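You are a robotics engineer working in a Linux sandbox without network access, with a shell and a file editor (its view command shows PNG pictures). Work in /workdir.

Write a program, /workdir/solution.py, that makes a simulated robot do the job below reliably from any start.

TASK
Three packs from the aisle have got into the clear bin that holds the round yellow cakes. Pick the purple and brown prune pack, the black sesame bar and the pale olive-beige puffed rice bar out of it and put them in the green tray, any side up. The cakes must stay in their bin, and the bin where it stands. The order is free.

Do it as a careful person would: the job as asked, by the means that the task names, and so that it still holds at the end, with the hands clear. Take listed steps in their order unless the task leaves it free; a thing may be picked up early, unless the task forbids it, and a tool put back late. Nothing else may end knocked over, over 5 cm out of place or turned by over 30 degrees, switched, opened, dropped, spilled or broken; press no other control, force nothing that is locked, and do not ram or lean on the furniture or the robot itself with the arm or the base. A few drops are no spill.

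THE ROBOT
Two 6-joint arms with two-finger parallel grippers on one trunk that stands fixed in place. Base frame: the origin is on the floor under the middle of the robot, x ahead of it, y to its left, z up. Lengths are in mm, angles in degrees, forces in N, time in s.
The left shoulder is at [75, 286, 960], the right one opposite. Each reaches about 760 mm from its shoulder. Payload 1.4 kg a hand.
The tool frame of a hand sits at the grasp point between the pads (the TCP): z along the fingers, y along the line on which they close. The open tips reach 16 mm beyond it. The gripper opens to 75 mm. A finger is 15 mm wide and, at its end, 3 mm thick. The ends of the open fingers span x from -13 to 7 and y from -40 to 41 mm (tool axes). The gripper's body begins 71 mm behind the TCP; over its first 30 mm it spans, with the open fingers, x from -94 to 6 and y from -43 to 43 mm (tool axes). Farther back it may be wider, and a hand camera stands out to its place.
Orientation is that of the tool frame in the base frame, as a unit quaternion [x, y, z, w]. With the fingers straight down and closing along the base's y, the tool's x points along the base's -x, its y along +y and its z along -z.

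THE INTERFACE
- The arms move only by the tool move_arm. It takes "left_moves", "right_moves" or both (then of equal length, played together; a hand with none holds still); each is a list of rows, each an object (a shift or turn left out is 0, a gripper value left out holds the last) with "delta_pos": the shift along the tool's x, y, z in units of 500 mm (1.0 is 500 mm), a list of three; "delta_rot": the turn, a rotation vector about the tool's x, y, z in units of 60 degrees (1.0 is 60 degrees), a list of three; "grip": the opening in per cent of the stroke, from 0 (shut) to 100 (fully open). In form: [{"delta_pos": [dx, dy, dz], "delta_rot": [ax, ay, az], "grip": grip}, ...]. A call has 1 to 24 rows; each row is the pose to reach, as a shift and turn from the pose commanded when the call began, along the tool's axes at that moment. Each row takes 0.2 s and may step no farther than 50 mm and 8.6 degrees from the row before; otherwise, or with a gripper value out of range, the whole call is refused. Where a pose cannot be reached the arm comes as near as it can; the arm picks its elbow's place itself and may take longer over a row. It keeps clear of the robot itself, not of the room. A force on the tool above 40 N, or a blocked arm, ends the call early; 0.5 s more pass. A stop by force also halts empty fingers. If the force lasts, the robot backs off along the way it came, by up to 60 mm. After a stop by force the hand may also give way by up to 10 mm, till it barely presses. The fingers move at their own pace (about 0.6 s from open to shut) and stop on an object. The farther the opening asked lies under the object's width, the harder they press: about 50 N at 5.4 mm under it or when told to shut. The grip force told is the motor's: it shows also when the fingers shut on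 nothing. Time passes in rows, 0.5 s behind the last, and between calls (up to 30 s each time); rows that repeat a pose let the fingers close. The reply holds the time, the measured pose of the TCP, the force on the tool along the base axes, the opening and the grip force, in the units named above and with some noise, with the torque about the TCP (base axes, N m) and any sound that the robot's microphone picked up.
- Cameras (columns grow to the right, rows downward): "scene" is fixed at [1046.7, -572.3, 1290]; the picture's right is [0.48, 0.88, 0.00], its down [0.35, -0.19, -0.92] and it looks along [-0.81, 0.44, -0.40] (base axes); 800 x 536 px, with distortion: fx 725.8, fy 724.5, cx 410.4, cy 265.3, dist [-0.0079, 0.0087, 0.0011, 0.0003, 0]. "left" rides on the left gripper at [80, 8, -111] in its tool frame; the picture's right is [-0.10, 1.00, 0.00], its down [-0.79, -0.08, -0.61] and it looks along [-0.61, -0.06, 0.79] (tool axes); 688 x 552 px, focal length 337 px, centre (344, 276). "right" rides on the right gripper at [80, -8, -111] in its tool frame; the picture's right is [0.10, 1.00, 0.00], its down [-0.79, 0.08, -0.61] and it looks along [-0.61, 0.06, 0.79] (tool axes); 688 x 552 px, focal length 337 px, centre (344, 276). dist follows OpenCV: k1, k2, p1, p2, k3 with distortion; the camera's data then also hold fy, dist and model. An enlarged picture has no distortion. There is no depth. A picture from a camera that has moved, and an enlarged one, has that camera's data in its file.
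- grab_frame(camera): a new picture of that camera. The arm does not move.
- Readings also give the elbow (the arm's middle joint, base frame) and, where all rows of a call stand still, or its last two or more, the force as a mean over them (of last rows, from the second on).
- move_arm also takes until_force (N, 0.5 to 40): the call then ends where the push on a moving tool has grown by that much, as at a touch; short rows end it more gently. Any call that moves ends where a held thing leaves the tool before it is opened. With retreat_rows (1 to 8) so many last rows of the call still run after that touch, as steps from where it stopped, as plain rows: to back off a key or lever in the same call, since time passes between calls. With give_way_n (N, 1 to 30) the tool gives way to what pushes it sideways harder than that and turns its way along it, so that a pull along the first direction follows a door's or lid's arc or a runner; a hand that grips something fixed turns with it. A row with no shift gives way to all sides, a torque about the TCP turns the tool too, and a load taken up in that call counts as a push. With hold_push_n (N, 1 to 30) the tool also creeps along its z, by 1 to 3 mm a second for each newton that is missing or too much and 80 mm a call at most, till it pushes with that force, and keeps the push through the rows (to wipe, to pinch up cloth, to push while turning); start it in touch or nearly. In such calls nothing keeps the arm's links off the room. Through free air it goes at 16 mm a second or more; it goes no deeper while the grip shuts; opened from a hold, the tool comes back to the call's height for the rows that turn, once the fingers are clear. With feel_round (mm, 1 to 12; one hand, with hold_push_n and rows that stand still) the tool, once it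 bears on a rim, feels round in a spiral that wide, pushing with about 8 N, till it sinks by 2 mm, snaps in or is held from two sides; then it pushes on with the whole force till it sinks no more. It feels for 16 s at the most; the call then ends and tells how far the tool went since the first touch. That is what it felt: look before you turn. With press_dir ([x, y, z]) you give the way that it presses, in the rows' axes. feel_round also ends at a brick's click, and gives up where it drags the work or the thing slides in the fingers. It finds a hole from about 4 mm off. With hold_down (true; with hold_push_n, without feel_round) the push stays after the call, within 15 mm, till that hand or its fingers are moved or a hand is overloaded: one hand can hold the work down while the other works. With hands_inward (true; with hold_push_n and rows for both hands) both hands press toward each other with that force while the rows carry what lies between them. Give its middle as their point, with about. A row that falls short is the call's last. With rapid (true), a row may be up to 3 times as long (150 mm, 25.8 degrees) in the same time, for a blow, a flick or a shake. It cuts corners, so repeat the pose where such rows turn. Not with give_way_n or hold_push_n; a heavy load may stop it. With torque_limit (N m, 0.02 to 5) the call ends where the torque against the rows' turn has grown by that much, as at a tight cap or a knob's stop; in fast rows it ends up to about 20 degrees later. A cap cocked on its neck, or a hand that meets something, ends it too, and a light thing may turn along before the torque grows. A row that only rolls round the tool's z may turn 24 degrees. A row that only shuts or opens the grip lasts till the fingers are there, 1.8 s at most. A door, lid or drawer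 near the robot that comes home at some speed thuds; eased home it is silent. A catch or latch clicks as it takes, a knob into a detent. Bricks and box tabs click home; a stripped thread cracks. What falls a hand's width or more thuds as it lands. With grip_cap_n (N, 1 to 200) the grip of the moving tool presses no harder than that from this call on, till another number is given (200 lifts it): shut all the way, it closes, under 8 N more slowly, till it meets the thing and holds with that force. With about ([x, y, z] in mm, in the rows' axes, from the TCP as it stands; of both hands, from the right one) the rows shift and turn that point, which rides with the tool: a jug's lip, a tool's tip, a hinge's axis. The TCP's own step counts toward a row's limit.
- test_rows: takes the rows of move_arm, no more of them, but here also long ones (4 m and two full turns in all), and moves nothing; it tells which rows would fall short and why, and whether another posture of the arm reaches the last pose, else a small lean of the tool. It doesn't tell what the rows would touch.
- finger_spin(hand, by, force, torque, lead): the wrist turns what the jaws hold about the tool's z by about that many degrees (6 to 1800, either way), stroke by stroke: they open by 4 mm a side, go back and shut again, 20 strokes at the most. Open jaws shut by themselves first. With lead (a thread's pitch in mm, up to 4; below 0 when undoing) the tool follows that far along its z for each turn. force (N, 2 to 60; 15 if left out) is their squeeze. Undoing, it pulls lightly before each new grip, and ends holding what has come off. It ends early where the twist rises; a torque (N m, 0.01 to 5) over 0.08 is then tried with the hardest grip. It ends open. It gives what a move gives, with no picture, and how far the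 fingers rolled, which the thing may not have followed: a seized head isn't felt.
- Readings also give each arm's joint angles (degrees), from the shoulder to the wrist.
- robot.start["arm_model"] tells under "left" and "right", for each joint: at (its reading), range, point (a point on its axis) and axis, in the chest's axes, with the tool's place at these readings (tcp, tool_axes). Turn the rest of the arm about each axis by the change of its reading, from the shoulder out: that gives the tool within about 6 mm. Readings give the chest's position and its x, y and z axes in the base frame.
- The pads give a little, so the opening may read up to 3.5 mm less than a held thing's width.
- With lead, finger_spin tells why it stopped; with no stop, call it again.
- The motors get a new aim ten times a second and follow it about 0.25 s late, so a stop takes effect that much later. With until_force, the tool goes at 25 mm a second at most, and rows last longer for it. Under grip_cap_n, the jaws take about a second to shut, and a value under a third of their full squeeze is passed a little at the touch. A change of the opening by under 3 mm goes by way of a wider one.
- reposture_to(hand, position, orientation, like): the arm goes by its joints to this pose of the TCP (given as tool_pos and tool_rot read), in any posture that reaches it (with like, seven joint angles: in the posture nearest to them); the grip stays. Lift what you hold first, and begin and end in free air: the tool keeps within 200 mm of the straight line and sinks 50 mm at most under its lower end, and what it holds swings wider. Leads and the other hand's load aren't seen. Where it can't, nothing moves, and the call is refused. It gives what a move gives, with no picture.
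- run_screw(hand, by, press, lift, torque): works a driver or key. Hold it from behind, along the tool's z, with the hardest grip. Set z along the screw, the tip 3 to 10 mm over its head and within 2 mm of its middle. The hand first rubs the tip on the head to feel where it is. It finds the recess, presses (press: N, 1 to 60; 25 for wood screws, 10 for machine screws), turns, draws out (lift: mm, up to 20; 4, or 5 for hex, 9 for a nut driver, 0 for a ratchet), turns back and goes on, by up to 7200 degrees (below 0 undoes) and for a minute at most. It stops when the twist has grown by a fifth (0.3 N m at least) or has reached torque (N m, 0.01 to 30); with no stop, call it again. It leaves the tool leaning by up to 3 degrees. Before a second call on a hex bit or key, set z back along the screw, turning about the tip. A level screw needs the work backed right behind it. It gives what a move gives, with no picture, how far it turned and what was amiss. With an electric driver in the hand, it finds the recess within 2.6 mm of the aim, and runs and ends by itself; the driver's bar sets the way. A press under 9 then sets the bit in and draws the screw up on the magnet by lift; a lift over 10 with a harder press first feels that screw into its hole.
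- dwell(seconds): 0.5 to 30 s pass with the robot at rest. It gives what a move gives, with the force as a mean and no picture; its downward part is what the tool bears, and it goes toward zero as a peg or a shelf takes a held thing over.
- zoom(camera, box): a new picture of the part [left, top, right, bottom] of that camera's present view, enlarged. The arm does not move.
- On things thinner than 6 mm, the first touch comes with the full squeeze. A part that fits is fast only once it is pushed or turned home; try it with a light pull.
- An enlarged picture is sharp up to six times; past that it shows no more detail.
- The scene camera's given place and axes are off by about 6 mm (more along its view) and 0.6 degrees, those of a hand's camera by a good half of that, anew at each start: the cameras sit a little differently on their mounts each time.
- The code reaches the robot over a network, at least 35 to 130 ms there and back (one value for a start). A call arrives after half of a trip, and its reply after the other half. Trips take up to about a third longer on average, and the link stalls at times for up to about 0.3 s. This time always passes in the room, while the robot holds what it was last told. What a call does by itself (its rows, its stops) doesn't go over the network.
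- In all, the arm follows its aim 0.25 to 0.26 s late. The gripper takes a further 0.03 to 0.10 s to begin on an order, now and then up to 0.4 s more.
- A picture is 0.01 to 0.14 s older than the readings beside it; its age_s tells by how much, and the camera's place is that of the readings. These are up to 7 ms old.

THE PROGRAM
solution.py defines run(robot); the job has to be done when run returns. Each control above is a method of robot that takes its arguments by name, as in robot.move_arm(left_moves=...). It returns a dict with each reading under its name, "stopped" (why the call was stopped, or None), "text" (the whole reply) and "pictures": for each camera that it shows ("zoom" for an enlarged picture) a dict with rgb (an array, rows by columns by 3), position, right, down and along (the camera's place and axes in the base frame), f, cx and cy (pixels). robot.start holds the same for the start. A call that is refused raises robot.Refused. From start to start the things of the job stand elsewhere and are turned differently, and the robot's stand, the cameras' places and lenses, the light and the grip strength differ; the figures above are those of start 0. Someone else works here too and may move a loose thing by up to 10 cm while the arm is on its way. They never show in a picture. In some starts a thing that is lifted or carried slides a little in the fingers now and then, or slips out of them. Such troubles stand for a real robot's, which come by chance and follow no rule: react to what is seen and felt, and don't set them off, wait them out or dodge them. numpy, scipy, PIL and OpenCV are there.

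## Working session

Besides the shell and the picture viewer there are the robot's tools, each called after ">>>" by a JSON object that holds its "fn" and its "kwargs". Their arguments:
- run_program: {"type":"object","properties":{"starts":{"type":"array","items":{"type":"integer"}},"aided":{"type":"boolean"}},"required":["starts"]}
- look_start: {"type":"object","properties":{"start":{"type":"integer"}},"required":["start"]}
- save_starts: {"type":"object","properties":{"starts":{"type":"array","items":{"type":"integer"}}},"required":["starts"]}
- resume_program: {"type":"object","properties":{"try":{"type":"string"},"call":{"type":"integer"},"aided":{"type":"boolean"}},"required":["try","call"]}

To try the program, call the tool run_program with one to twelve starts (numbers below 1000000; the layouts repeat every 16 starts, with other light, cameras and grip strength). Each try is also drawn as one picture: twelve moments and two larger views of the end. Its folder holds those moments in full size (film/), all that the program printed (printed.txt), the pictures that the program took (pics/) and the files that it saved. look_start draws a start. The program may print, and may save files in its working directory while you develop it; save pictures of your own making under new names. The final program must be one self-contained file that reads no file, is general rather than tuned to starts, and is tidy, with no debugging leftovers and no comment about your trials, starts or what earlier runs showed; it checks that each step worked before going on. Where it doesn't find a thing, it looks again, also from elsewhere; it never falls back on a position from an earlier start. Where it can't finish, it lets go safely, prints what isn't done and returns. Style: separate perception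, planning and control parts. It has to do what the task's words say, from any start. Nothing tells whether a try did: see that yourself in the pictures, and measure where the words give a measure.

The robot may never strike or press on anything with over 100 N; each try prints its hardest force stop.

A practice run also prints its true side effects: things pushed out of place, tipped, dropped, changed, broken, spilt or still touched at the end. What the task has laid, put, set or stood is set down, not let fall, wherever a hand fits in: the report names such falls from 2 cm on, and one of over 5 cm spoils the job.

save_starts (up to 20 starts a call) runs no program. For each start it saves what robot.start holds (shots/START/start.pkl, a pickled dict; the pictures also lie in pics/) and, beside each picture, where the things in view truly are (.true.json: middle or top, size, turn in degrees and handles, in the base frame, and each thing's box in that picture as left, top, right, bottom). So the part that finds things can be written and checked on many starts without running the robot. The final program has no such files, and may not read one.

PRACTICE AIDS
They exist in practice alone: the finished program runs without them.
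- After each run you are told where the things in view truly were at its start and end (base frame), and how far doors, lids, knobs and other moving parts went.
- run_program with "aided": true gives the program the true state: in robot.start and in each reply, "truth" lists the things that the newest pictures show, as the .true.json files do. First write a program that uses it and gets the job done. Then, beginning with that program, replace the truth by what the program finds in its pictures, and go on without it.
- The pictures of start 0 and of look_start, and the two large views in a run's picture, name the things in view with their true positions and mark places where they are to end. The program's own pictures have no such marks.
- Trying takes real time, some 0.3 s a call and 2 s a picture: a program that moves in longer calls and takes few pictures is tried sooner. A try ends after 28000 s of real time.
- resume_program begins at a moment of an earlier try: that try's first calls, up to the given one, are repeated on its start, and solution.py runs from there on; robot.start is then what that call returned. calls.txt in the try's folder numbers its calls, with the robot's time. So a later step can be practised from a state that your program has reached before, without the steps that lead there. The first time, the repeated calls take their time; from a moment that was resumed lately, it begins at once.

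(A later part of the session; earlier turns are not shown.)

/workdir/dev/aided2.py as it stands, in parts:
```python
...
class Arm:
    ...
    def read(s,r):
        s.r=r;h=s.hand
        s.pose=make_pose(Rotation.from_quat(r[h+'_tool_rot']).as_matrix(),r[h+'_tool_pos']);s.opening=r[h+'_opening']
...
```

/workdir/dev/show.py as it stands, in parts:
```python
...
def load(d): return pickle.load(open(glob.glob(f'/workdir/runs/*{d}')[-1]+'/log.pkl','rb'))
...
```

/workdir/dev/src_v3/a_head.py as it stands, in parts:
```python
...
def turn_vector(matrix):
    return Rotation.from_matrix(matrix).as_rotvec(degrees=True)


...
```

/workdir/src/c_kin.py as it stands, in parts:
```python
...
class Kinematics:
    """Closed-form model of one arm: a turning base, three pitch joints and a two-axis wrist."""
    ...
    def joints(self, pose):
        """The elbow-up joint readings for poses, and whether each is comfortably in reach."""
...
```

```bash
cd /workdir; export OMP_NUM_THREADS=1 OPENBLAS_NUM_THREADS=1; cat > dev/seq.sh <<'P'
grep  "MOVE\|Setback\|INJ\|LOOK\|!!" runs/$1/out.txt | sed 's/puffed rice bar/rice/;s/ bar//;s/ pack//;s/Setback: the/  X/' | awk '/^LOOK/{printf " %s%s",$2,($6=="UNSIGHTED"?"u":"");next}{printf "\n%s :",substr($0,1,90)}'; echo
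P
sh dev/seq.sh 016_start3 | head -24; sh dev/seq.sh 016_start0; sh dev/seq.sh 016_start5; grep -B7 -A3 "Setback: stopped in row" runs/016_start0/out.txt | cut -c1-170;  grep -m2 -B5 "fell short" runs/016_start3/out.txt | cut -c1-170
```

```text
 0 1
MOVE left rice grasp 35 op 75.0 spot 34 [394 237] 2 : 2 3 4
INJECTED drop ('rice', 'carry', 140) [398.0, 34.6, 1000.5] :
  X held thing left the tool : 5
MOVE nudge left rice 64 [20 30 0] : 6 7 8 9 10 11 12
  X left hand has no room at the rice :
MOVE left rice grasp 96 op 46 spot 38 [474 148] 2 : 13
  X left hand fell short of its goal :
MOVE right sesame grasp 4 op 75.0 spot 4 [430 145] 0 : 14 15 16 17 18 19 20
MOVE nudge left rice 75 [18 31 0] :
  X left hand fell short of its goal :
MOVE nudge left rice 75 [18 31 0] : 21 22 23 24 25
  X left hand has no room at the rice : 26
MOVE left sesame grasp 1 op 75.0 spot 13 [467 243] 2 :
  X left hand fell short of its goal :
MOVE left sesame grasp 15 op 75.0 spot 13 [461 240] 2 : 27 28 29
  X left hand fell short of its goal : 30
MOVE right prune grasp 7 op 75.0 spot 13 [424 218] 0 : 31 32 33 34 35 36 37 38 39 40 41 42
MOVE left prune grasp 5 op 65 spot 26 [390 227] 1 : 43
  X left hand fell short of its goal :
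MOVE left prune grasp 20 op 65 spot 22 [467 243] 1 : 44 45 46 47 48 49 50 51 52 53 54 55
MOVE left rice grasp 109 op 46 spot 39 [384 225] 0 :
  X left hand fell short of its goal :
MOVE left rice grasp 121 op 46 spot 43 [384 225] 0 :
 0 1
MOVE right rice grasp 14 op 67 spot 10 [444 112] 2 : 2 3 4 5 6 7 8
MOVE right sesame grasp 5 op 75.0 spot 26 [423 52] 1 : 9 10 11
Setback: INJECTED failure to place :
Setback: INJECTED failure to place :
Setback: INJECTED failure to place : 12 13 14 15
MOVE right sesame grasp 18 op 75.0 spot 22 [423 52] 1 : 16 17 18 19 20 21 22
MOVE right prune grasp 12 op 75.0 spot 9 [416 54] 0 : 23 24 25 26
INJECTED drop ('prune', 'lift', 870) [563.2, -191.3, 874.7] :
  X held thing left the tool : 27 28 29 30
MOVE right prune grasp 68 op 65 spot 10 [416 54] 0 : 31
  X prune is not where it was :
MOVE right prune grasp 40 op 75.0 spot 6 [429 51] 0 : 32u 33u 34u
  X right hand cannot tell where it is :
MOVE right prune grasp 58 op 75.0 spot 6 [429 51] 0 : 35
  X prune is not where it was :
MOVE right prune grasp 73 op 65 spot 32 [417 61] 0 : 36 37 38 39 40 41 42 43 44
      !! ['stopped in row 1 (right hand): the held thing left the tool; the commanded pose :
Setback: stopped in row 1 (right hand): the held thing left the tool; the commanded pose i :
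  X right hand has lost the prune : 45 46 47
 0 1
MOVE left rice grasp 29 op 75.0 spot 21 [483 183] 2 : 2 3 4 5 6 7 8
MOVE right sesame grasp 5 op 75.0 spot 26 [391 177] 1 : 9 10 11
INJECTED drop ('sesame', 'lift', 990) [513.1, -79.6, 993.5] :
  X held thing left the tool : 12 13 14 15
MOVE nudge right sesame 61 [-8 -49 0] : 16
  X sesame is not where it was :
MOVE right sesame grasp 69 op 75.0 spot 16 [389 184] 1 : 17
  X sesame is not where it was :
MOVE right prune grasp 23 op 75.0 spot 15 [407 102] 1 : 18 19 20 21
INJECTED tray belief (60, -60) : 22 23 24 25 26
MOVE left rice grasp 7 op 75.0 spot 10 [451 224] 1 : 27 28 29 30 31 32 33 34
MOVE right sesame grasp 39 op 61 spot 22 [476 144] 0 : 35 36 37
  X sesame is not where it was : 38
MOVE left sesame grasp 39 op 75.0 spot 0 [481 130] 0 : 39 40u 41u
  X left hand has missed the sesame : 42u
MOVE right sesame grasp 46 op 75.0 spot 1 [481 130] 0 : 43 44 45 46 47u
  X right hand has missed the sesame : 48
MOVE right sesame grasp 66 op 61 spot 12 [474 128] 0 : 49 50
  X sesame is not where it was : 51
MOVE right sesame grasp 99 op 61 spot 14 [474 128] 0 : 52 53
  X right hand has no room at the sesame : 54
MOVE nudge right sesame 53 [-2 30 0] : 55
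  X right hand has no room at the sesame : 56 57 58 59 60 61 62 63 64 65 66 67 68 69 70 71
     in_fingers True 0.9
     plan [410 69 832] head -28 lean -3 roll 2 cost 80 drift 2
  #234 442s r steer [409 70 863] lag [-3 2 -6] 0.7deg op 0.9
  #235 443s r steer [410 71 847] lag [-1 3 3] 0.6deg op 0.2
      !! ['stopped in row 1 (right hand): the held thing left the tool; the commanded pose is now the measured one']
  #238 445s r touch_down [410 70 831] lag [0 0 0] 0.0deg op 0.1 goal [-0 1 -1] 0.4deg read z 837.3
     in_fingers True 0.1
Setback: stopped in row 1 (right hand): the held thing left the tool; the commanded pose is now the measured one
  #240 448s r withdraw [414 71 992] lag [1 0 -8] 0.9deg op 0.1
     in_fingers False 0.1
     in_fingers False 0.1
  #56 159s l cruise [489 50 1011] lag [23 -6 11] 6.8deg op 75.0
LOOK 13 #57 cpu1.1 bin corr[7 7 -11][2 2 -0] | bin[521 -115]0 s0.59/0.4 E[20 -5]0 | tra[434 192]-69 s1.00/0.7 E[10 -4]1 | cak[429 -179]2 s0.85/1.0 E[19 -9]2 | cak[638 -91
     plan [456 33 828] head -168 lean 18 roll -14 cost 96 drift 11
  #57 159s l withdraw [496 57 1000] lag [23 -5 11] 6.8deg op 75.0
  #58 162s l cruise [501 49 1012] lag [0 0 0] 0.0deg op 75.0
Setback: the left hand fell short of its goal
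--
  #102 243s r withdraw [405 148 999] lag [4 0 -1] 0.2deg op 74.9
  #104 262s r cruise [289 -379 1010] lag [-1 1 -0] 0.8deg op 74.9
MOVE nudge left puffed rice bar 75 [18 31 0]
  #104 262s l withdraw [272 390 1042] lag [-18 10 32] 7.4deg op 75.0
  #105 265s l cruise [348 229 1020] lag [0 0 0] 0.0deg op 75.0
Setback: the left hand fell short of its goal
```

```bash
cd /workdir; grep " l \|MOVE\|plan " runs/016_start3/out.txt | sed -n 1,62p | cut -c1-110; python3 - <<'P'
import re,glob,numpy as np
for d in sorted(glob.glob('runs/01[2356]_*')):
    v=[(np.hypot(*[float(x) for x in m.group(1).split()][:2]),float(m.group(2))) for m in re.finditer(r'lag \[(.*?)\] (\S+)deg',open(d+'/out.txt').read())]
    print(d[6:].replace('_start',':'),np.round(np.max(v,0)).astype(int),end=' ')
P
```

```text
  #0 0s l withdraw [268 74 1022] lag [0 0 0] 0.0deg op 74.8
  #1 4s l cruise [287 379 1010] lag [-3 -1 -0] 0.5deg op 74.8
  #5 17s l withdraw [287 379 1010] lag [-3 -1 -0] 0.5deg op 74.8
  #7 24s l cruise [479 183 1061] lag [-1 3 1] 0.9deg op 74.8
MOVE left puffed rice bar grasp 35 op 75.0 spot 34 [394 237] 2
  #8 24s l withdraw [479 183 1059] lag [-1 3 2] 0.8deg op 74.8
  #10 41s l cruise [430 -43 1006] lag [-0 2 6] 1.0deg op 74.8
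     plan [434 -71 822] head 90 lean -12 roll -2 cost 35 drift 16
  #12 44s l withdraw [449 -25 1005] lag [1 -1 5] 1.4deg op 74.8
  #13 45s l cruise [438 -56 991] lag [1 -1 -9] 1.1deg op 74.8
  #14 47s l steer [436 -56 912] lag [-0 2 4] 0.8deg op 74.8
     plan [435 -61 821] head 91 lean -5 roll -2 cost 31 drift 8
  #16 50s l steer [434 -58 858] lag [-1 1 -9] 1.2deg op 74.8
     plan [436 -64 822] head 89 lean -4 roll -3 cost 28 drift 2
  #18 52s l steer [437 -63 863] lag [-0 0 4] 1.0deg op 74.8
  #19 54s l steer [438 -66 840] lag [1 -2 6] 0.9deg op 74.8
  #24 58s l touch_down [437 -65 826] lag [0 -1 7] 1.1deg op 75.0 goal [1 -1 4] 1.9deg read z 833.4
  #28 64s l pinch [437 -67 824] lag [1 -2 5] 0.8deg op 24.9
  #29 67s l withdraw [439 -59 991] lag [-1 -1 -9] 1.3deg op 21.0
  #29 67s l withdraw [439 -59 991] lag [-1 -1 -9] 1.3deg op 21.0
  #29 67s l withdraw [410 -72 999] lag [-1 -1 -9] 1.3deg op 21.0
  #32 67s l cruise [398 35 1000] lag [0 0 0] 0.0deg op 0.1
  #34 67s l withdraw [398 35 1001] lag [0 1 0] 0.2deg op 0.1
MOVE nudge left puffed rice bar 64 [20 30 0]
  #37 90s l withdraw [391 42 1005] lag [-0 1 5] 0.8deg op 74.8
  #39 96s l cruise [490 46 1011] lag [18 -5 11] 6.2deg op 74.8
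     plan [461 22 826] head -105 lean 20 roll 0 cost 73 drift 26
  #40 96s l withdraw [494 45 1005] lag [18 -4 12] 6.2deg op 74.8
  #41 102s l cruise [492 43 1002] lag [24 -5 2] 5.7deg op 74.8
     plan [462 21 826] head -105 lean 20 roll 0 cost 77 drift 29
  #42 102s l withdraw [499 45 1001] lag [24 -5 3] 5.7deg op 74.8
  #43 108s l cruise [478 48 1000] lag [9 2 -0] 1.5deg op 74.8
     plan [463 22 826] head -105 lean 20 roll 0 cost 70 drift 9
  #44 108s l withdraw [480 48 1002] lag [9 1 -0] 1.4deg op 74.8
  #45 114s l cruise [477 48 1001] lag [7 1 1] 1.9deg op 74.8
  #46 116s l steer [467 44 911] lag [3 3 0] 0.1deg op 41.9
     plan [467 22 826] head -105 lean 20 roll 0 cost 75 drift 3
  #48 123s l steer [470 33 871] lag [1 3 -1] 0.4deg op 15.3
     plan [454 42 826] head -105 lean 20 roll 0 cost 84 drift 11
  #50 132s l steer [459 50 876] lag [3 -2 5] 0.9deg op 15.2
     plan [454 42 826] head -105 lean 20 roll 0 cost 77 drift 20
  #52 142s l withdraw [472 56 997] lag [-0 2 -3] 0.6deg op 15.3
  #53 143s l cruise [464 67 1002] lag [3 -1 2] 0.3deg op 75.0
MOVE left puffed rice bar grasp 96 op 46 spot 38 [474 148] 2
  #55 156s l withdraw [462 67 1003] lag [0 0 3] 0.4deg op 75.0
  #56 159s l cruise [489 50 1011] lag [23 -6 11] 6.8deg op 75.0
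     plan [456 33 828] head -168 lean 18 roll -14 cost 96 drift 11
  #57 159s l withdraw [496 57 1000] lag [23 -5 11] 6.8deg op 75.0
  #58 162s l cruise [501 49 1012] lag [0 0 0] 0.0deg op 75.0
MOVE right sesame bar grasp 4 op 75.0 spot 4 [430 145] 0
  #58 162s l withdraw [501 49 1012] lag [0 0 0] 0.0deg op 75.0
  #59 174s l cruise [272 390 1042] lag [-18 10 32] 7.4deg op 75.0
     plan [538 -66 822] head 90 lean 20 roll 0 cost 6 drift 15
     plan [536 -67 822] head 90 lean 20 roll 0 cost 5 drift 3
     plan [535 -64 822] head 90 lean 20 roll 0 cost 4 drift 4
     plan [427 146 823] head -10 lean 22 roll -3 cost 5 drift 10
     plan [427 146 823] head -10 lean 22 roll -3 cost 2 drift 1
     plan [427 146 822] head -9 lean 21 roll -1 cost 2 drift 1
MOVE nudge left puffed rice bar 75 [18 31 0]
  #104 262s l withdraw [272 390 1042] lag [-18 10 32] 7.4deg op 75.0
  #105 265s l cruise [348 229 1020] lag [0 0 0] 0.0deg op 75.0
MOVE nudge left puffed rice bar 75 [18 31 0]
12:19 [5 2] 12:23 [4 1] 12:26 [6 2] 12:27 [14  4] 12:28 [11  4] 12:29 [6 2] 12:30 [4 2] 12:31 [10  3] 13:16 [5 2] 13:17 [5 2] 13:20 [6 2] 13:21 [6 2] 13:24 [4 1] 13:25 [4 2] 13:28 [5 2] 13:31 [5 1] 15:32 [4 2] 15:33 [4 2] 15:34 [4 2] 15:35 [25  7] 15:36 [4 1] 15:37 [4 2] 15:38 [7 2] 15:39 [4 2] 15:40 [5 1] 15:41 [8 3] 15:42 [6 1] 15:43 [15  5] 16:0 [4 2] 16:1 [8 2] 16:2 [4 2] 16:3 [25  7] 16:4 [5 2] 16:5 [9 2] 16:6 [6 2] 16:7 [6 1] 
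```

```bash
cd /workdir; export OMP_NUM_THREADS=1 OPENBLAS_NUM_THREADS=1; cat > dev/lags.py <<'P'
__name__='x';exec(open('dev/show.py').read())
import re
np.set_printoptions(formatter={'float':lambda x:f'{x:.0f}'})
for d in sys.argv[1:]:
    LOG,st=load(d);K={h:Kinematics(st,h,7) for h in('left','right')};last={}
    print(d,K['left'].base,K['right'].base,K['left'].limits[3],K['right'].limits[3])
    for l in open(glob.glob(f'runs/*{d}')[0]+'/out.txt'):
        m=re.search(r's (\w) (\w+) \[.*?\] lag \[(.*?)\] (\S+)deg',l)
        if m:last[m.group(1)]=m
        if l.startswith('LOOK'):
            n=int(l.split()[1]);e=LOG[n];m=last[e['cam'][0]]
            if float(m.group(4))>2.6 and n<45:print('  ',n,e['cam'][0],m.group(2),e['reading'][:3,3],'lag',m.group(3),m.group(4),'joints',K[e['cam']].joints(e['reading'])[0])
P
python3 dev/lags.py 015_start35 015_start43 012_start27 012_start28 012_start31 016_start3 | head -70
```

```text
015_start35 [60 300 960] [60 -300 960] [-84 84] [-84 84]
   2 l cruise [434 -44 1007] lag 8 -5 8 2.9 joints [43 46 34 77 80 -47]
   10 l cruise [492 153 1007] lag 10 -3 4 3.1 joints [11 40 45 79 76 28]
   11 l steer [491 164 916] lag 16 -2 -0 4.7 joints [8 52 48 78 70 24]
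   12 l steer [486 153 878] lag 23 -4 -3 6.5 joints [10 57 47 78 72 24]
015_start43 [60 300 960] [60 -300 960] [-84 84] [-84 84]
   37 r steer [523 -113 917] lag 12 9 3 4.2 joints [32 59 35 80 110 -52]
012_start27 [60 300 960] [60 -300 960] [-84 84] [-84 84]
   38 r cruise [512 -153 1004] lag 5 3 4 2.8 joints [28 45 41 82 108 -55]
   39 r steer [515 -134 913] lag 5 4 4 2.8 joints [31 57 40 81 110 -56]
012_start28 [60 300 960] [60 -300 960] [-84 84] [-84 84]
012_start31 [60 300 960] [60 -300 960] [-84 84] [-84 84]
016_start3 [60 300 960] [60 -300 960] [-84 84] [-84 84]
   6 l cruise [490 46 1012] lag 18 -5 11 6.2 joints [19 43 46 80 69 94]
   7 l cruise [489 43 1010] lag 24 -5 2 5.7 joints [19 43 46 80 69 96]
   13 l cruise [489 50 1011] lag 23 -6 11 6.8 joints [20 47 36 77 68 35]
   21 l cruise [485 46 1006] lag 19 -6 5 4.5 joints [19 42 47 80 69 95]
   22 l cruise [484 42 1006] lag 23 -6 -1 4.1 joints [19 43 47 80 68 96]
   23 l cruise [475 43 1003] lag 19 -6 -3 3.0 joints [20 42 50 80 68 97]
   30 l withdraw [455 144 989] lag 18 -4 -5 2.7 joints [19 38 51 81 86 13]
   43 l cruise [479 222 1009] lag 21 -1 6 4.7 joints [8 36 50 81 86 7]
   44 l cruise [452 227 995] lag 22 1 -6 3.1 joints [8 33 57 82 86 7]
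```

```bash
cd /workdir; export OMP_NUM_THREADS=1 OPENBLAS_NUM_THREADS=1; cat dev/plansim.py; python3 - <<'P'
__name__='x';exec(open('dev/show.py').read())
import re
np.set_printoptions(formatter={'float':lambda x:f'{x:.0f}'})
J=[];M=[]
for d in sorted(glob.glob('runs/01[235]_*')):
    LOG,st=load(d[5:]);K={h:Kinematics(st,h,7) for h in('left','right')}
    j=[K[e['cam']].joints(e['reading'])[0] for e in LOG if e['pose'][2,3]<885];J+=j
    M.append(f"{int(d.split('start')[1])}:"+'/'.join(f"{max(K[h].joints(e['reading'])[0][3] for e in LOG if e['cam']==h):.0f}" for h in K))
print(np.percentile(J,[0,5,25,50,75,95,100],axis=0));print(*M)
print(st['arm_model']['left']['range'])
P
```

```text
exec(open('dev/common.py').read())
import json
from multiprocessing import Pool
def truth_layout(s):
    os=[]
    for f in glob.glob(f'shots/{s}/**/*.true.json',recursive=True):
        j=json.load(open(f));os+=j if isinstance(j,list) else j.get('things',j)
    L=Layout();T={t.kind:t for t in map(thing,os) if t}
    if BIN not in T or TRAY not in T: return None
    L.holders={BIN:T[BIN],TRAY:T[TRAY]};b=T[BIN].xy-[1.5,0]
    mk=lambda k,d,y:Thing(k,flat_poses(b+d,FLOOR_Z+SIZE[k][2]/2,y)[0])
    L.packs={PRUNE:mk(PRUNE,(16,-50),-90),SESAME:mk(SESAME,(20,54),-90),RICE:mk(RICE,(-84,45),-90)};L.cakes=[mk(CAKE,(-89,-60),0),mk(CAKE,(111,30),90)]
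    return L
def work(s):
    L=truth_layout(s)
    if not L: return f'{s} none'
    if len(sys.argv)>2: L.holders[TRAY].pose[:2,3]+=eval(sys.argv[2])
    st=pickle.load(open(f'shots/{s}/start.pkl','rb'));t0=time.time();from collections import defaultdict
    M=[{h:Kinematics(st,h,sp) for h in('left','right')} for sp in(int(sys.argv[1]),7)];out=[];tray=L.holders[TRAY]
    for _ in range(9):
        w=[p.kind for p in sorted(L.packs.values(),key=lambda p:level_distance(p.pose,tray.pose)) if not tray.holds(p)]
        m=next(filter(None,(plan_move(k,L,w,[x for x in L.packs if x not in w],defaultdict(list)) for k in M)),None)
        if not m:break
        out.append(f'{m.hand[0]}{"" if m.grasp.kind in w else "~"}{m.grasp.kind[:3]} {m.grasp.cost:.0f}/{m.spot.cost:.0f}+{len(m.later)}');L.packs[m.grasp.kind]=Thing(m.grasp.kind,m.spot.pack)
    return f"{s} r{M[0]['right'].distance(tray.xy):.0f} {' | '.join(out)} left {w} t {time.time()-t0:.0f}"
with Pool(2) as P: print('\n'.join(P.map(work,range(16))))
[[-9 14 30 25 66 -114]
 [9 37 34 50 68 -109]
 [15 50 37 59 72 -68]
 [23 60 41 69 88 -12]
 [47 63 61 76 107 99]
 [61 66 86 83 111 107]
 [67 67 111 84 116 113]]
19:84/85 23:84/84 26:84/83 27:85/83 28:84/85 29:85/84 30:84/84 31:84/84 16:83/85 17:84/83 20:82/84 21:84/84 24:83/85 25:83/83 28:84/84 31:84/84 32:84/84 33:85/84 34:84/84 35:84/84 36:84/84 37:84/84 38:82/83 39:84/85 40:82/83 41:85/85 42:84/84 43:85/83
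[[-148.0, 173.0], [-88.0, 118.0], [0.0, 0.0], [2.0, 175.0], [-88.0, 88.0], [2.0, 178.0], [-118.0, 118.0]]
```

```bash
cd /workdir; export OMP_NUM_THREADS=1 OPENBLAS_NUM_THREADS=1; python3 - <<'P'
__name__='x';exec(open('dev/show.py').read())
import re
np.set_printoptions(formatter={'float':lambda x:f'{x:.0f}'})
for d,hh in (('015_start35','left'),('015_start43','right'),('012_start19','left')):
    LOG,st=load(d);K={h:Kinematics(st,h,7) for h in('left','right')};last={};print(d)
    for l in open(glob.glob(f'runs/*{d}')[0]+'/out.txt'):
        m=re.search(r's (\w) (\w+) \[.*?\] lag \[(.*?)\] (\S+)deg',l)
        if m:last[m.group(1)]=m
        if l.startswith('LOOK'):
            n=int(l.split()[1]);e=LOG[n];m=last[e['cam'][0]];j=K[e['cam']].joints(e['reading'])[0]
            if e['cam']==hh and j[3]>72:print('  ',n,m.group(2),e['reading'][:3,3],'lag',m.group(3),m.group(4),'joints',j,'held' if e['grasp'] else '',turn_vector(e['corr2'][:3,:3]))
P
```

```text
015_start35
   1 cruise [479 183 1061] lag -0 3 1 0.9 joints [-2 29 63 82 53 87]  [-1 2 0]
   2 cruise [434 -44 1007] lag 8 -5 8 2.9 joints [43 46 34 77 80 -47]  [3 4 -2]
   3 cruise [410 -71 1011] lag 2 1 -5 0.6 joints [50 45 37 73 90 -39]  [4 4 -2]
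   4 steer [406 -74 922] lag 1 1 2 0.6 joints [50 56 35 75 88 -38]  [4 5 -3]
   6 cruise [455 138 995] lag 4 -5 -5 0.8 joints [19 36 53 81 92 40] held [2 5 -1]
   9 withdraw [444 135 1006] lag -1 -0 2 0.4 joints [20 32 57 80 92 41]  [2 5 -0]
   10 cruise [492 153 1007] lag 10 -3 4 3.1 joints [11 40 45 79 76 28]  [3 4 -0]
   11 steer [491 164 916] lag 16 -2 -0 4.7 joints [8 52 48 78 70 24]  [3 3 1]
   12 steer [486 153 878] lag 23 -4 -3 6.5 joints [10 57 47 78 72 24]  [3 3 1]
   13 steer [471 156 864] lag 9 -2 -11 1.9 joints [10 57 50 78 72 24]  [3 3 1]
   14 cruise [407 257 1002] lag 3 -2 -3 0.4 joints [-3 26 71 83 71 13] held [-1 3 -1]
   15 steer [406 259 912] lag 0 -0 2 0.6 joints [-1 39 72 81 78 18] held [-3 3 0]
   16 steer [399 246 873] lag 1 1 3 0.7 joints [1 40 80 73 79 20] held [-2 5 0]
   17 withdraw [410 254 989] lag 1 -0 -6 0.7 joints [-1 27 70 83 77 17]  [-0 5 -1]
   34 cruise [427 233 1060] lag -2 1 0 0.6 joints [-11 20 76 84 53 77]  [-2 3 0]
015_start43
   0 cruise [478 -178 1062] lag -2 1 1 1.1 joints [-2 30 61 83 53 87]  [2 4 0]
   6 cruise [408 -78 1001] lag 4 -2 1 1.7 joints [23 35 56 83 75 36]  [-0 3 -2]
   7 steer [410 -59 912] lag 4 0 2 1.6 joints [26 49 53 82 77 38]  [1 4 -2]
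   8 cruise [401 -68 989] lag 1 1 -4 0.9 joints [22 34 62 83 73 63]  [1 3 -2]
   9 steer [399 -71 909] lag 0 1 5 0.9 joints [22 40 72 73 73 64]  [1 4 -2]
   11 withdraw [459 -55 988] lag 5 2 -6 0.7 joints [20 44 47 81 71 62]  [-0 4 -1]
   26 cruise [510 -97 1005] lag 5 -1 5 1.9 joints [15 40 48 82 76 112]  [-1 2 -1]
   35 cruise [499 -134 994] lag 1 4 -7 0.5 joints [31 45 42 82 107 -52]  [-2 2 -0]
   36 cruise [530 -117 1009] lag 6 5 3 2.3 joints [31 49 32 81 108 -54]  [-2 6 -0]
   37 steer [523 -113 917] lag 12 9 3 4.2 joints [32 59 35 80 110 -52]  [-2 5 -1]
   38 steer [508 -138 863] lag 4 4 -6 0.9 joints [30 63 40 81 109 -54]  [-1 5 -1]
   44 cruise [488 -153 1062] lag -1 0 2 0.7 joints [2 33 57 83 54 92]  [2 2 -1]
012_start19
   1 cruise [478 183 1062] lag -2 4 2 0.9 joints [-2 29 62 82 53 87]  [-2 1 0]
   2 cruise [431 -37 993] lag -0 1 -8 1.5 joints [41 46 37 77 75 -47]  [3 4 -2]
   3 steer [414 -67 919] lag 1 -1 -7 1.0 joints [48 55 37 74 87 -40]  [4 5 -3]
   4 steer [407 -75 888] lag 0 0 6 0.9 joints [50 59 38 72 89 -38]  [5 5 -4]
   5 steer [406 -75 873] lag 1 2 -4 0.9 joints [50 61 37 72 88 -37]  [4 5 -3]
   6 cruise [383 225 996] lag 3 -1 -4 0.5 joints [10 20 77 80 91 29] held [-2 5 -1]
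   9 withdraw [367 227 1007] lag 0 1 -3 0.6 joints [10 11 85 76 92 31]  [-0 6 -1]
   27 cruise [433 227 1061] lag -2 2 1 0.8 joints [-9 21 75 84 53 78]  [-3 3 0]
```

```bash
cd /workdir && ls src dev && wc -l src/*.py && cat dev/build.sh && cat src/e_ctl.py
```

```text
dev:
aided1.py
aided2.py
armx.py
ba.py
binset.pkl
binset.py
brief.py
build.sh
calib.pkl
calib.py
cases1.py
cases2.py
chk1.py
common.py
data.py
ends.py
evalb.py
evalh.py
evalh2.py
evalp.py
explore1.py
jfit.pkl
jfit.py
kin.py
lags.py
mont.py
mount.pkl
moved.py
plansim.py
replay.py
rpshow.py
seq.sh
show.py
showlog.py
slides.py
src_v1
src_v2
src_v3
t1.py
t10.py
t11.py
t2.py
t3.py
t4.py
t5.py
t6.py
t7.py
t8.py
t9.py
tail.py

src:
a_head.py
b_see.py
c_kin.py
d_plan.py
e_ctl.py
  186 src/a_head.py
  553 src/b_see.py
  102 src/c_kin.py
  345 src/d_plan.py
  393 src/e_ctl.py
 1579 total
#!/bin/sh
cd /workdir
python3 - "$1" <<'P'
import sys
parts=[open(f'src/{f}.py').read().strip('\n') for f in ('a_head','b_see','c_kin','d_plan','e_ctl')]
s='\n\n\n'.join(parts)+'\n'
if sys.argv[1]!='final': s+=open('dev/tail.py').read()
compile(s,'solution.py','exec');open('solution.py','w').write(s)
P
# ======================================================================================
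# Control
# ======================================================================================

GRIP_FORCE = 4              # N; the packs are soft
EMPTY = 1.0                 # fingers that shut this far hold nothing, unless a pack shows in them
STOPS = ((None, 20), (85, 14), (46, 5))     # on the way down: the height, and the drift allowed there
MOST_STEPS = 30


class Setback(Exception):
    """A step did not work; the job goes on from a fresh look."""


class Arm:
    """Moves one hand.  Its poses are true ones: the readings, corrected by what its camera saw."""

    def __init__(self, robot, hand):
        self.robot, self.hand = robot, hand
        self.kinematics = Kinematics(robot.start, hand, spare=7)
        self.note(robot.start)
        self.command = self.reading
        self.camera = HandCamera(robot.start["pictures"][hand], self.reading)
        self.located = False
        self.grasp = None
        self.side = np.sign(self.kinematics.base[1])
        self.rest = make_pose(tool_axes(170 * self.side, -12), [290, 380 * self.side, CRUISE_Z + 10])

    @property
    def pose(self):
        return corrected(self.reading, self.kinematics.correction)

    @property
    def aim(self):
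        return corrected(self.command, self.kinematics.correction)

    def note(self, reply):
        axes = Rotation.from_quat(reply[f"{self.hand}_tool_rot"]).as_matrix()
        self.reading = make_pose(axes, reply[f"{self.hand}_tool_pos"])
        self.opening = reply[f"{self.hand}_opening"]

    def locate(self, pose):
        """Take in where the tool was seen to be, or None where that is not known."""
        self.located = pose is not None
        self.kinematics.correction = correction_from(self.reading, pose) if self.located else np.eye(4)

    def view(self):
        picture = self.robot.grab_frame(camera=self.hand)["pictures"][self.hand]
        self.reading = self.camera.tool_reading(picture)
        return self.camera.view(picture, self.pose, self.opening, self.grasp and self.grasp.load())

    def send(self, commands, opening, **options):
        grip = {} if opening is None else {"grip": 100 * opening / STROKE}
        for part in np.array_split(commands, len(commands) // 24 + 1):
            rows = [{"delta_pos": (step[:3, 3] / 500).tolist(),
                     "delta_rot": (turn_vector(step[:3, :3]) / 60).tolist(), **grip}
                    for step in np.linalg.inv(self.command) @ part]
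            reply = self.robot.move_arm(**{f"{self.hand}_moves": rows}, **options)
            self.note(reply)
            astray = level_distance(self.reading, part[-1]) > 25 or angle_between(self.reading, part[-1]) > 15
            self.command = self.reading if reply["stopped"] or astray else part[-1]
            if reply["stopped"] or astray:
                raise Setback(reply["stopped"] or f"the {self.hand} hand fell short of its goal")

    def follow(self, path, opening=None):
        """Go through those of the poses that are in reach."""
        poses, tilts = self.kinematics.ease(path)
        poses = uncorrected(poses[np.isfinite(tilts)], self.kinematics.correction)
        if not len(poses):
            raise Setback(f"the {self.hand} hand cannot reach its goal")
        legs = [between(*ends, np.linspace(0, 1, int(rows_between(*ends, 45)) + 2)[1:])
                for ends in zip([self.command, *poses], poses)]
        self.send(np.concatenate(legs), opening)

    def line(self, goal, opening=None):
        self.follow(straight_path(self.aim, goal), opening)

    def steer(self, goal, opening=None):
        """Go straight to a pose, aiming off by as much as the soft joints trail now."""
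        trail = make_pose(self.aim[:3, :3] @ self.pose[:3, :3].T, (self.aim - self.pose)[:3, 3] * [1, 1, 0])
        self.line(corrected(goal, between(np.eye(4), trail, 0.6)), opening)

    def withdraw(self):
        rise = CRUISE_Z - self.aim[2, 3]
        if rise > 15:
            self.follow([above(self.aim, share * rise) for share in gentle_shares(rise / 22)])

    def cruise(self, goal):
        """Go to a pose above the bins.  What the camera saw of the arm's error holds only nearby."""
        self.withdraw()
        if level_distance(self.aim, goal) > 150 or angle_between(self.aim, goal) > 50:
            self.locate(None)
        path = cruise_path(self.kinematics, self.aim, self.kinematics.ease(goal)[0])
        self.follow(path, None if self.grasp else STROKE)

    def is_high(self):
        return self.pose[2, 3] > CRUISE_Z - 50

    def park(self):
        if level_distance(self.aim, self.rest) > 20:
            self.cruise(self.rest)

    def touch_down(self, goal):
        """Lower the hand at a pose till something bears it, and leave it resting lightly."""
        self.steer(shifted(goal, [0, 0, 12]))
        free_lag = np.clip((self.pose - self.aim)[2, 3], 6, 10)
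        while self.aim[2, 3] > goal[2, 3] - 45:
            height = self.pose[2, 3]
            self.follow([shifted(self.aim, [0, 0, -6])])
            lag = (self.pose - self.aim)[2, 3]
            if height - self.pose[2, 3] < 2.5 and lag > free_lag + 7 or lag > free_lag + 14:
                self.follow([shifted(self.aim, [0, 0, lag - 4])])
                return
        raise Setback(f"the {self.hand} hand felt no floor")

    def land(self, tool, opening=None):
        self.steer(above(tool, 37), opening)
        self.touch_down(tool)
        if self.pose[2, 3] > tool[2, 3] + 24:
            raise Setback(f"the {self.hand} hand met something on its way down")

    def lift_off(self):
        """Raise the hand till the fingertips just leave what they rest on."""
        height = self.pose[2, 3]
        while self.pose[2, 3] < height + 1.5 and self.aim[2, 3] < height + 16:
            self.follow([shifted(self.aim, [0, 0, 4])])

    def pinch(self, grasp):
        self.grasp = grasp
        for _ in range(4):
            opening = self.opening
            self.send(np.array([self.command] * 2), 0, grip_cap_n=GRIP_FORCE)
            if opening - self.opening < 1:
                break

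    def holds(self):
        return self.grasp is not None and (self.opening > EMPTY or in_fingers(self.view(), self.grasp.kind))

    def check_hold(self):
        if not self.holds():
            raise Setback(f"the {self.hand} hand has lost the {self.grasp.kind}")

    def release(self):
        """Open the fingers, rising so that the lower one does not dig into the floor."""
        final = release_opening(self.grasp.kind)
        rise = (final - self.opening) / 2 * abs(self.pose[2, 1])
        self.lift_off()
        for opening in np.linspace(self.opening, max(final, self.opening + 12), 4)[1:]:
            self.follow([shifted(self.aim, [0, 0, rise / 3])], min(opening, STROKE))
        self.grasp = None


class Job:
    def __init__(self, robot):
        self.arms = {hand: Arm(robot, hand) for hand in ("left", "right")}
        self.models = [{hand: Kinematics(robot.start, hand, spare) for hand in self.arms} for spare in (22, 7)]
        self.tracker = Tracker()
        self.layout = self.tracker.layout
        self.failed = defaultdict(list)     # the tool poses of grasps that came to nothing, by pack and hand
        self.handled = []                   # the packs set down so far, each as often as it was
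        self.nudged = []                    # likewise those slid into the clear
        self.source = None                  # of the last grasp: the holder, the pose in it, the arm's correction

    def run(self):
        searches = 0
        for _ in range(MOST_STEPS):
            try:
                if not self.survey():
                    return
                self.empty_hands()
                if self.clear_a_pack() or self.move_a_pack():
                    continue
                for holder in (BIN, TRAY):
                    self.inspect(holder, searches)
                searches += 1
                if not self.unfinished() or searches > 7:
                    return
            except Setback as setback:
                print(f"Setback: {setback}")

    def in_tray(self, pack):
        return self.layout.holders[TRAY].outside_by(pack.corners()).max() < 12

    def unfinished(self):
        """The packs that have not been seen lying in the tray."""
        done = [kind for kind, pack in self.layout.packs.items()
                if TRAY in self.layout.holders and pack.shown and self.in_tray(pack)]
        return [kind for kind in PACKS if kind not in done]

    def waiting(self):
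        """The packs outside the tray: first those that have given no trouble, and of them the nearest."""
        def rank(pack):
            failures = sum(len(self.failed[pack.kind, hand]) for hand in self.arms)
            return failures // 2, level_distance(pack.pose, self.layout.holders[TRAY].pose)

        return [pack.kind for pack in sorted(self.layout.packs.values(), key=rank) if not self.in_tray(pack)]

    def take_turn(self, hand):
        for other, arm in self.arms.items():
            if other != hand:
                arm.park()
        return self.arms[hand]

    def look(self, arm, holders, kinds=(CAKE, *PACKS)):
        """Find out where the hand is from the first of the holders that shows, and how things lie."""
        view = arm.view()
        if any(self.tracker.sight_holder(view, arm.reading, holder) for holder in holders):
            arm.locate(view.tool)
        if arm.located and holders[0] in self.layout.holders:
            lying = [kind for kind in kinds if arm.grasp is None or kind != arm.grasp.kind]
            self.tracker.sight_contents(view, lying, self.layout.holders[holders[0]])

    def survey(self):
        """Look along the counter for the bin and the tray; tell whether both are found."""
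        for x, y in ((480, 140), (450, 280), (450, 20), (560, 200)):
            for hand, holder in (("right", BIN), ("left", TRAY), ("left", BIN), ("right", TRAY)):
                if holder not in self.layout.holders:
                    arm = self.take_turn(hand)
                    for pose in lookouts(arm.kinematics, [x, y * arm.side])[:1]:
                        arm.cruise(pose)
                        self.look(arm, [holder])
        missing = [holder for holder in (BIN, TRAY) if holder not in self.layout.holders]
        for holder in missing:
            print(f"The {holder} is nowhere to be seen.")
        return not missing

    def inspect(self, holder, number):
        """Look into a holder with the nearer hand, from the side that the number picks."""
        xy = self.layout.holders[holder].xy
        arm = self.take_turn(min(self.arms, key=lambda hand: self.arms[hand].kinematics.distance(xy)))
        poses = lookouts(arm.kinematics, xy)
        if len(poses):
            arm.cruise(poses[number % len(poses)])
            self.look(arm, [holder])

    def clear_a_pack(self):
        """Slide a cramped pack into the clear; tell whether there was one."""
        nudges = (plan_clearing(self.models[0], self.layout.packs[kind], self.layout)
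                  for kind in self.waiting() if self.nudged.count(kind) < 3)
        nudge = next(filter(None, nudges), None)
        if nudge:
            self.nudged.append(nudge.kind)
            self.slide(self.take_turn(nudge.hand), nudge)
        return nudge is not None

    def move_a_pack(self):
        """Carry the pack over that is due; tell whether there was one."""
        waiting = self.waiting()
        movable = [kind for kind in self.layout.packs if kind not in waiting
                   and self.handled.count(kind) < 3 and self.handled[-2:] != [kind, kind]]
        moves = (plan_move(models, self.layout, waiting, movable, self.failed) for models in self.models)
        move = next(filter(None, moves), None)
        if move:
            self.carry_out(move)
        return move is not None

    def carry_out(self, move):
        arm, failures = self.take_turn(move.hand), self.failed[move.grasp.kind, move.hand]
        failures.append(move.grasp.tool)
        self.pick(arm, move.grasp, failures[:-1])
        for tries_left in (2, 1, 0):
            try:
                self.place(arm, move)
                break
            except Setback as setback:
                if not tries_left or not arm.holds():
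                    raise
                print(f"Setback: {setback}")
        failures.pop()
        self.handled.append(move.grasp.kind)

    def approach(self, arm, plan, renew):
        """Come down to just over a planned tool pose, renewing the plan from a look at each stop."""
        stop = repeats = 0
        for _ in range(12):
            height, allowed = STOPS[stop]
            if height is None or arm.is_high() and drift(arm.pose, plan.tool) > 6:
                arm.cruise(vantage(plan.tool, 0 if arm.located else repeats, loaded=arm.grasp is not None))
            if height is not None:
                arm.steer(above(plan.tool, height), None if arm.grasp else plan.opening)
            kinds = (CAKE, *PACKS) if arm.is_high() or arm.grasp else [plan.kind]
            self.look(arm, self.layout.around(plan.tool), kinds)
            if arm.located:
                plan = renew(plan)
            elif repeats == 2:
                raise Setback(f"the {arm.hand} hand cannot tell where it is")
            if arm.located and drift(arm.pose, plan.tool) < allowed + 2 * repeats:
                stop, repeats = stop + 1, 0
            else:
                stop, repeats = stop if drift(arm.pose, plan.tool) < 17 else 0, repeats + 1
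            if stop == len(STOPS):
                return plan
        raise Setback(f"the {arm.hand} hand found no steady aim")

    def approach_pack(self, arm, plan, planner):
        """Come down over a lying pack.  The planner makes a new plan from the pack and the earlier pose."""
        planned = self.layout.packs[plan.kind].pose

        def renew(earlier):
            pack = self.layout.packs.get(plan.kind)
            if pack is None or level_distance(pack.pose, planned) > 22:
                raise Setback(f"the {plan.kind} is not where it was")
            renewed = planner(arm.kinematics, pack, self.layout, earlier.tool)
            if renewed is None or renewed.cost > max(plan.cost + 25, 1.2 * ROOMY):
                raise Setback(f"the {arm.hand} hand has no room at the {plan.kind}")
            return renewed

        return self.approach(arm, plan, renew)

    def slide(self, arm, nudge):
        nudge = self.approach_pack(arm, nudge, partial(plan_nudge, arm.hand))
        arm.land(nudge.tool, nudge.opening)
        arm.lift_off()
        arm.line(shifted(arm.aim, 1.15 * nudge.shift))
        arm.line(shifted(arm.aim, [0, 0, 30]))
        self.clear_off(arm)

    def pick(self, arm, grasp, failures):
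        kind, packs = grasp.kind, self.layout.packs
        grasp = self.approach_pack(arm, grasp, partial(plan_grasp, failed=failures))
        arm.land(grasp.tool, grasp.opening)
        holder = self.layout.holders[self.layout.around(grasp.tool)[0]]
        self.tracker.sight_pack(arm.view(), kind, holder)
        if kind not in packs or any(np.abs(packs[kind].local(arm.pose[:3, 3]) - grasp.grip[:3, 3])[:2] > (22, 14)):
            raise Setback(f"the {kind} is not between the fingers")
        self.source = holder.kind, np.linalg.inv(holder.pose) @ grasp.tool, arm.kinematics.correction
        arm.pinch(grasp)
        if not arm.holds():
            arm.release()
            raise Setback(f"the {arm.hand} hand has missed the {kind}")
        del packs[kind]
        arm.withdraw()
        arm.check_hold()

    def place(self, arm, move):
        kind, models = arm.grasp.kind, self.models[0] | {arm.hand: arm.kinematics}

        def renew(earlier):
            arm.check_hold()
            for later, limit in ((move.later, 3 * ROOMY), ([], np.inf)):
                spot = choose_spot(models, arm.hand, arm.grasp, later, self.layout, limit, earlier and earlier.tool)
                if spot:
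                    return spot
            raise Setback(f"the {arm.hand} hand reaches no place in the tray")

        arm.withdraw()
        if self.layout.around(arm.pose)[0] != TRAY:
            arm.locate(None)
        self.set_down(arm, self.approach(arm, renew(None), renew).tool)

    def put_back(self, arm):
        holder, tool, correction = self.source

        def renew(grasp):
            return replace(grasp, tool=self.layout.holders[holder].pose @ tool)

        arm.cruise(vantage(renew(arm.grasp).tool))
        arm.locate(corrected(arm.reading, correction))      # in the same posture the arm errs in the same way
        self.set_down(arm, self.approach(arm, renew(arm.grasp), renew).tool)

    def set_down(self, arm, tool):
        kind, pack = arm.grasp.kind, tool @ np.linalg.inv(arm.grasp.grip)
        arm.land(tool)
        arm.release()
        lying = flat_poses(pack[:2, 3], FLOOR_Z + SIZE[kind][2] / 2, yaw_of(pack))[0]
        self.layout.packs[kind] = Thing(kind, lying, shown=0)
        self.clear_off(arm)

    def clear_off(self, arm):
        """Rise with the empty hand, open it, and see how things lie below."""
        below, arm.grasp = arm.pose, None
        arm.withdraw()
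        arm.line(arm.aim, STROKE)
        self.look(arm, self.layout.around(below))

    def empty_hands(self):
        """After a setback, put back what a hand still holds and get it clear."""
        for arm in self.arms.values():
            if arm.holds():
                self.put_back(arm)
            elif arm.grasp or not arm.is_high():
                self.clear_off(arm)


def run(robot):
    job = Job(robot)
    for step in (job.run, job.empty_hands, *(arm.park for arm in job.arms.values())):
        try:
            step()
        except (Setback, robot.Refused) as setback:
            print(f"Stopped: {setback}")
    for kind in job.unfinished():
        print(f"Not done: the {kind} has not been seen lying in the tray.")
```

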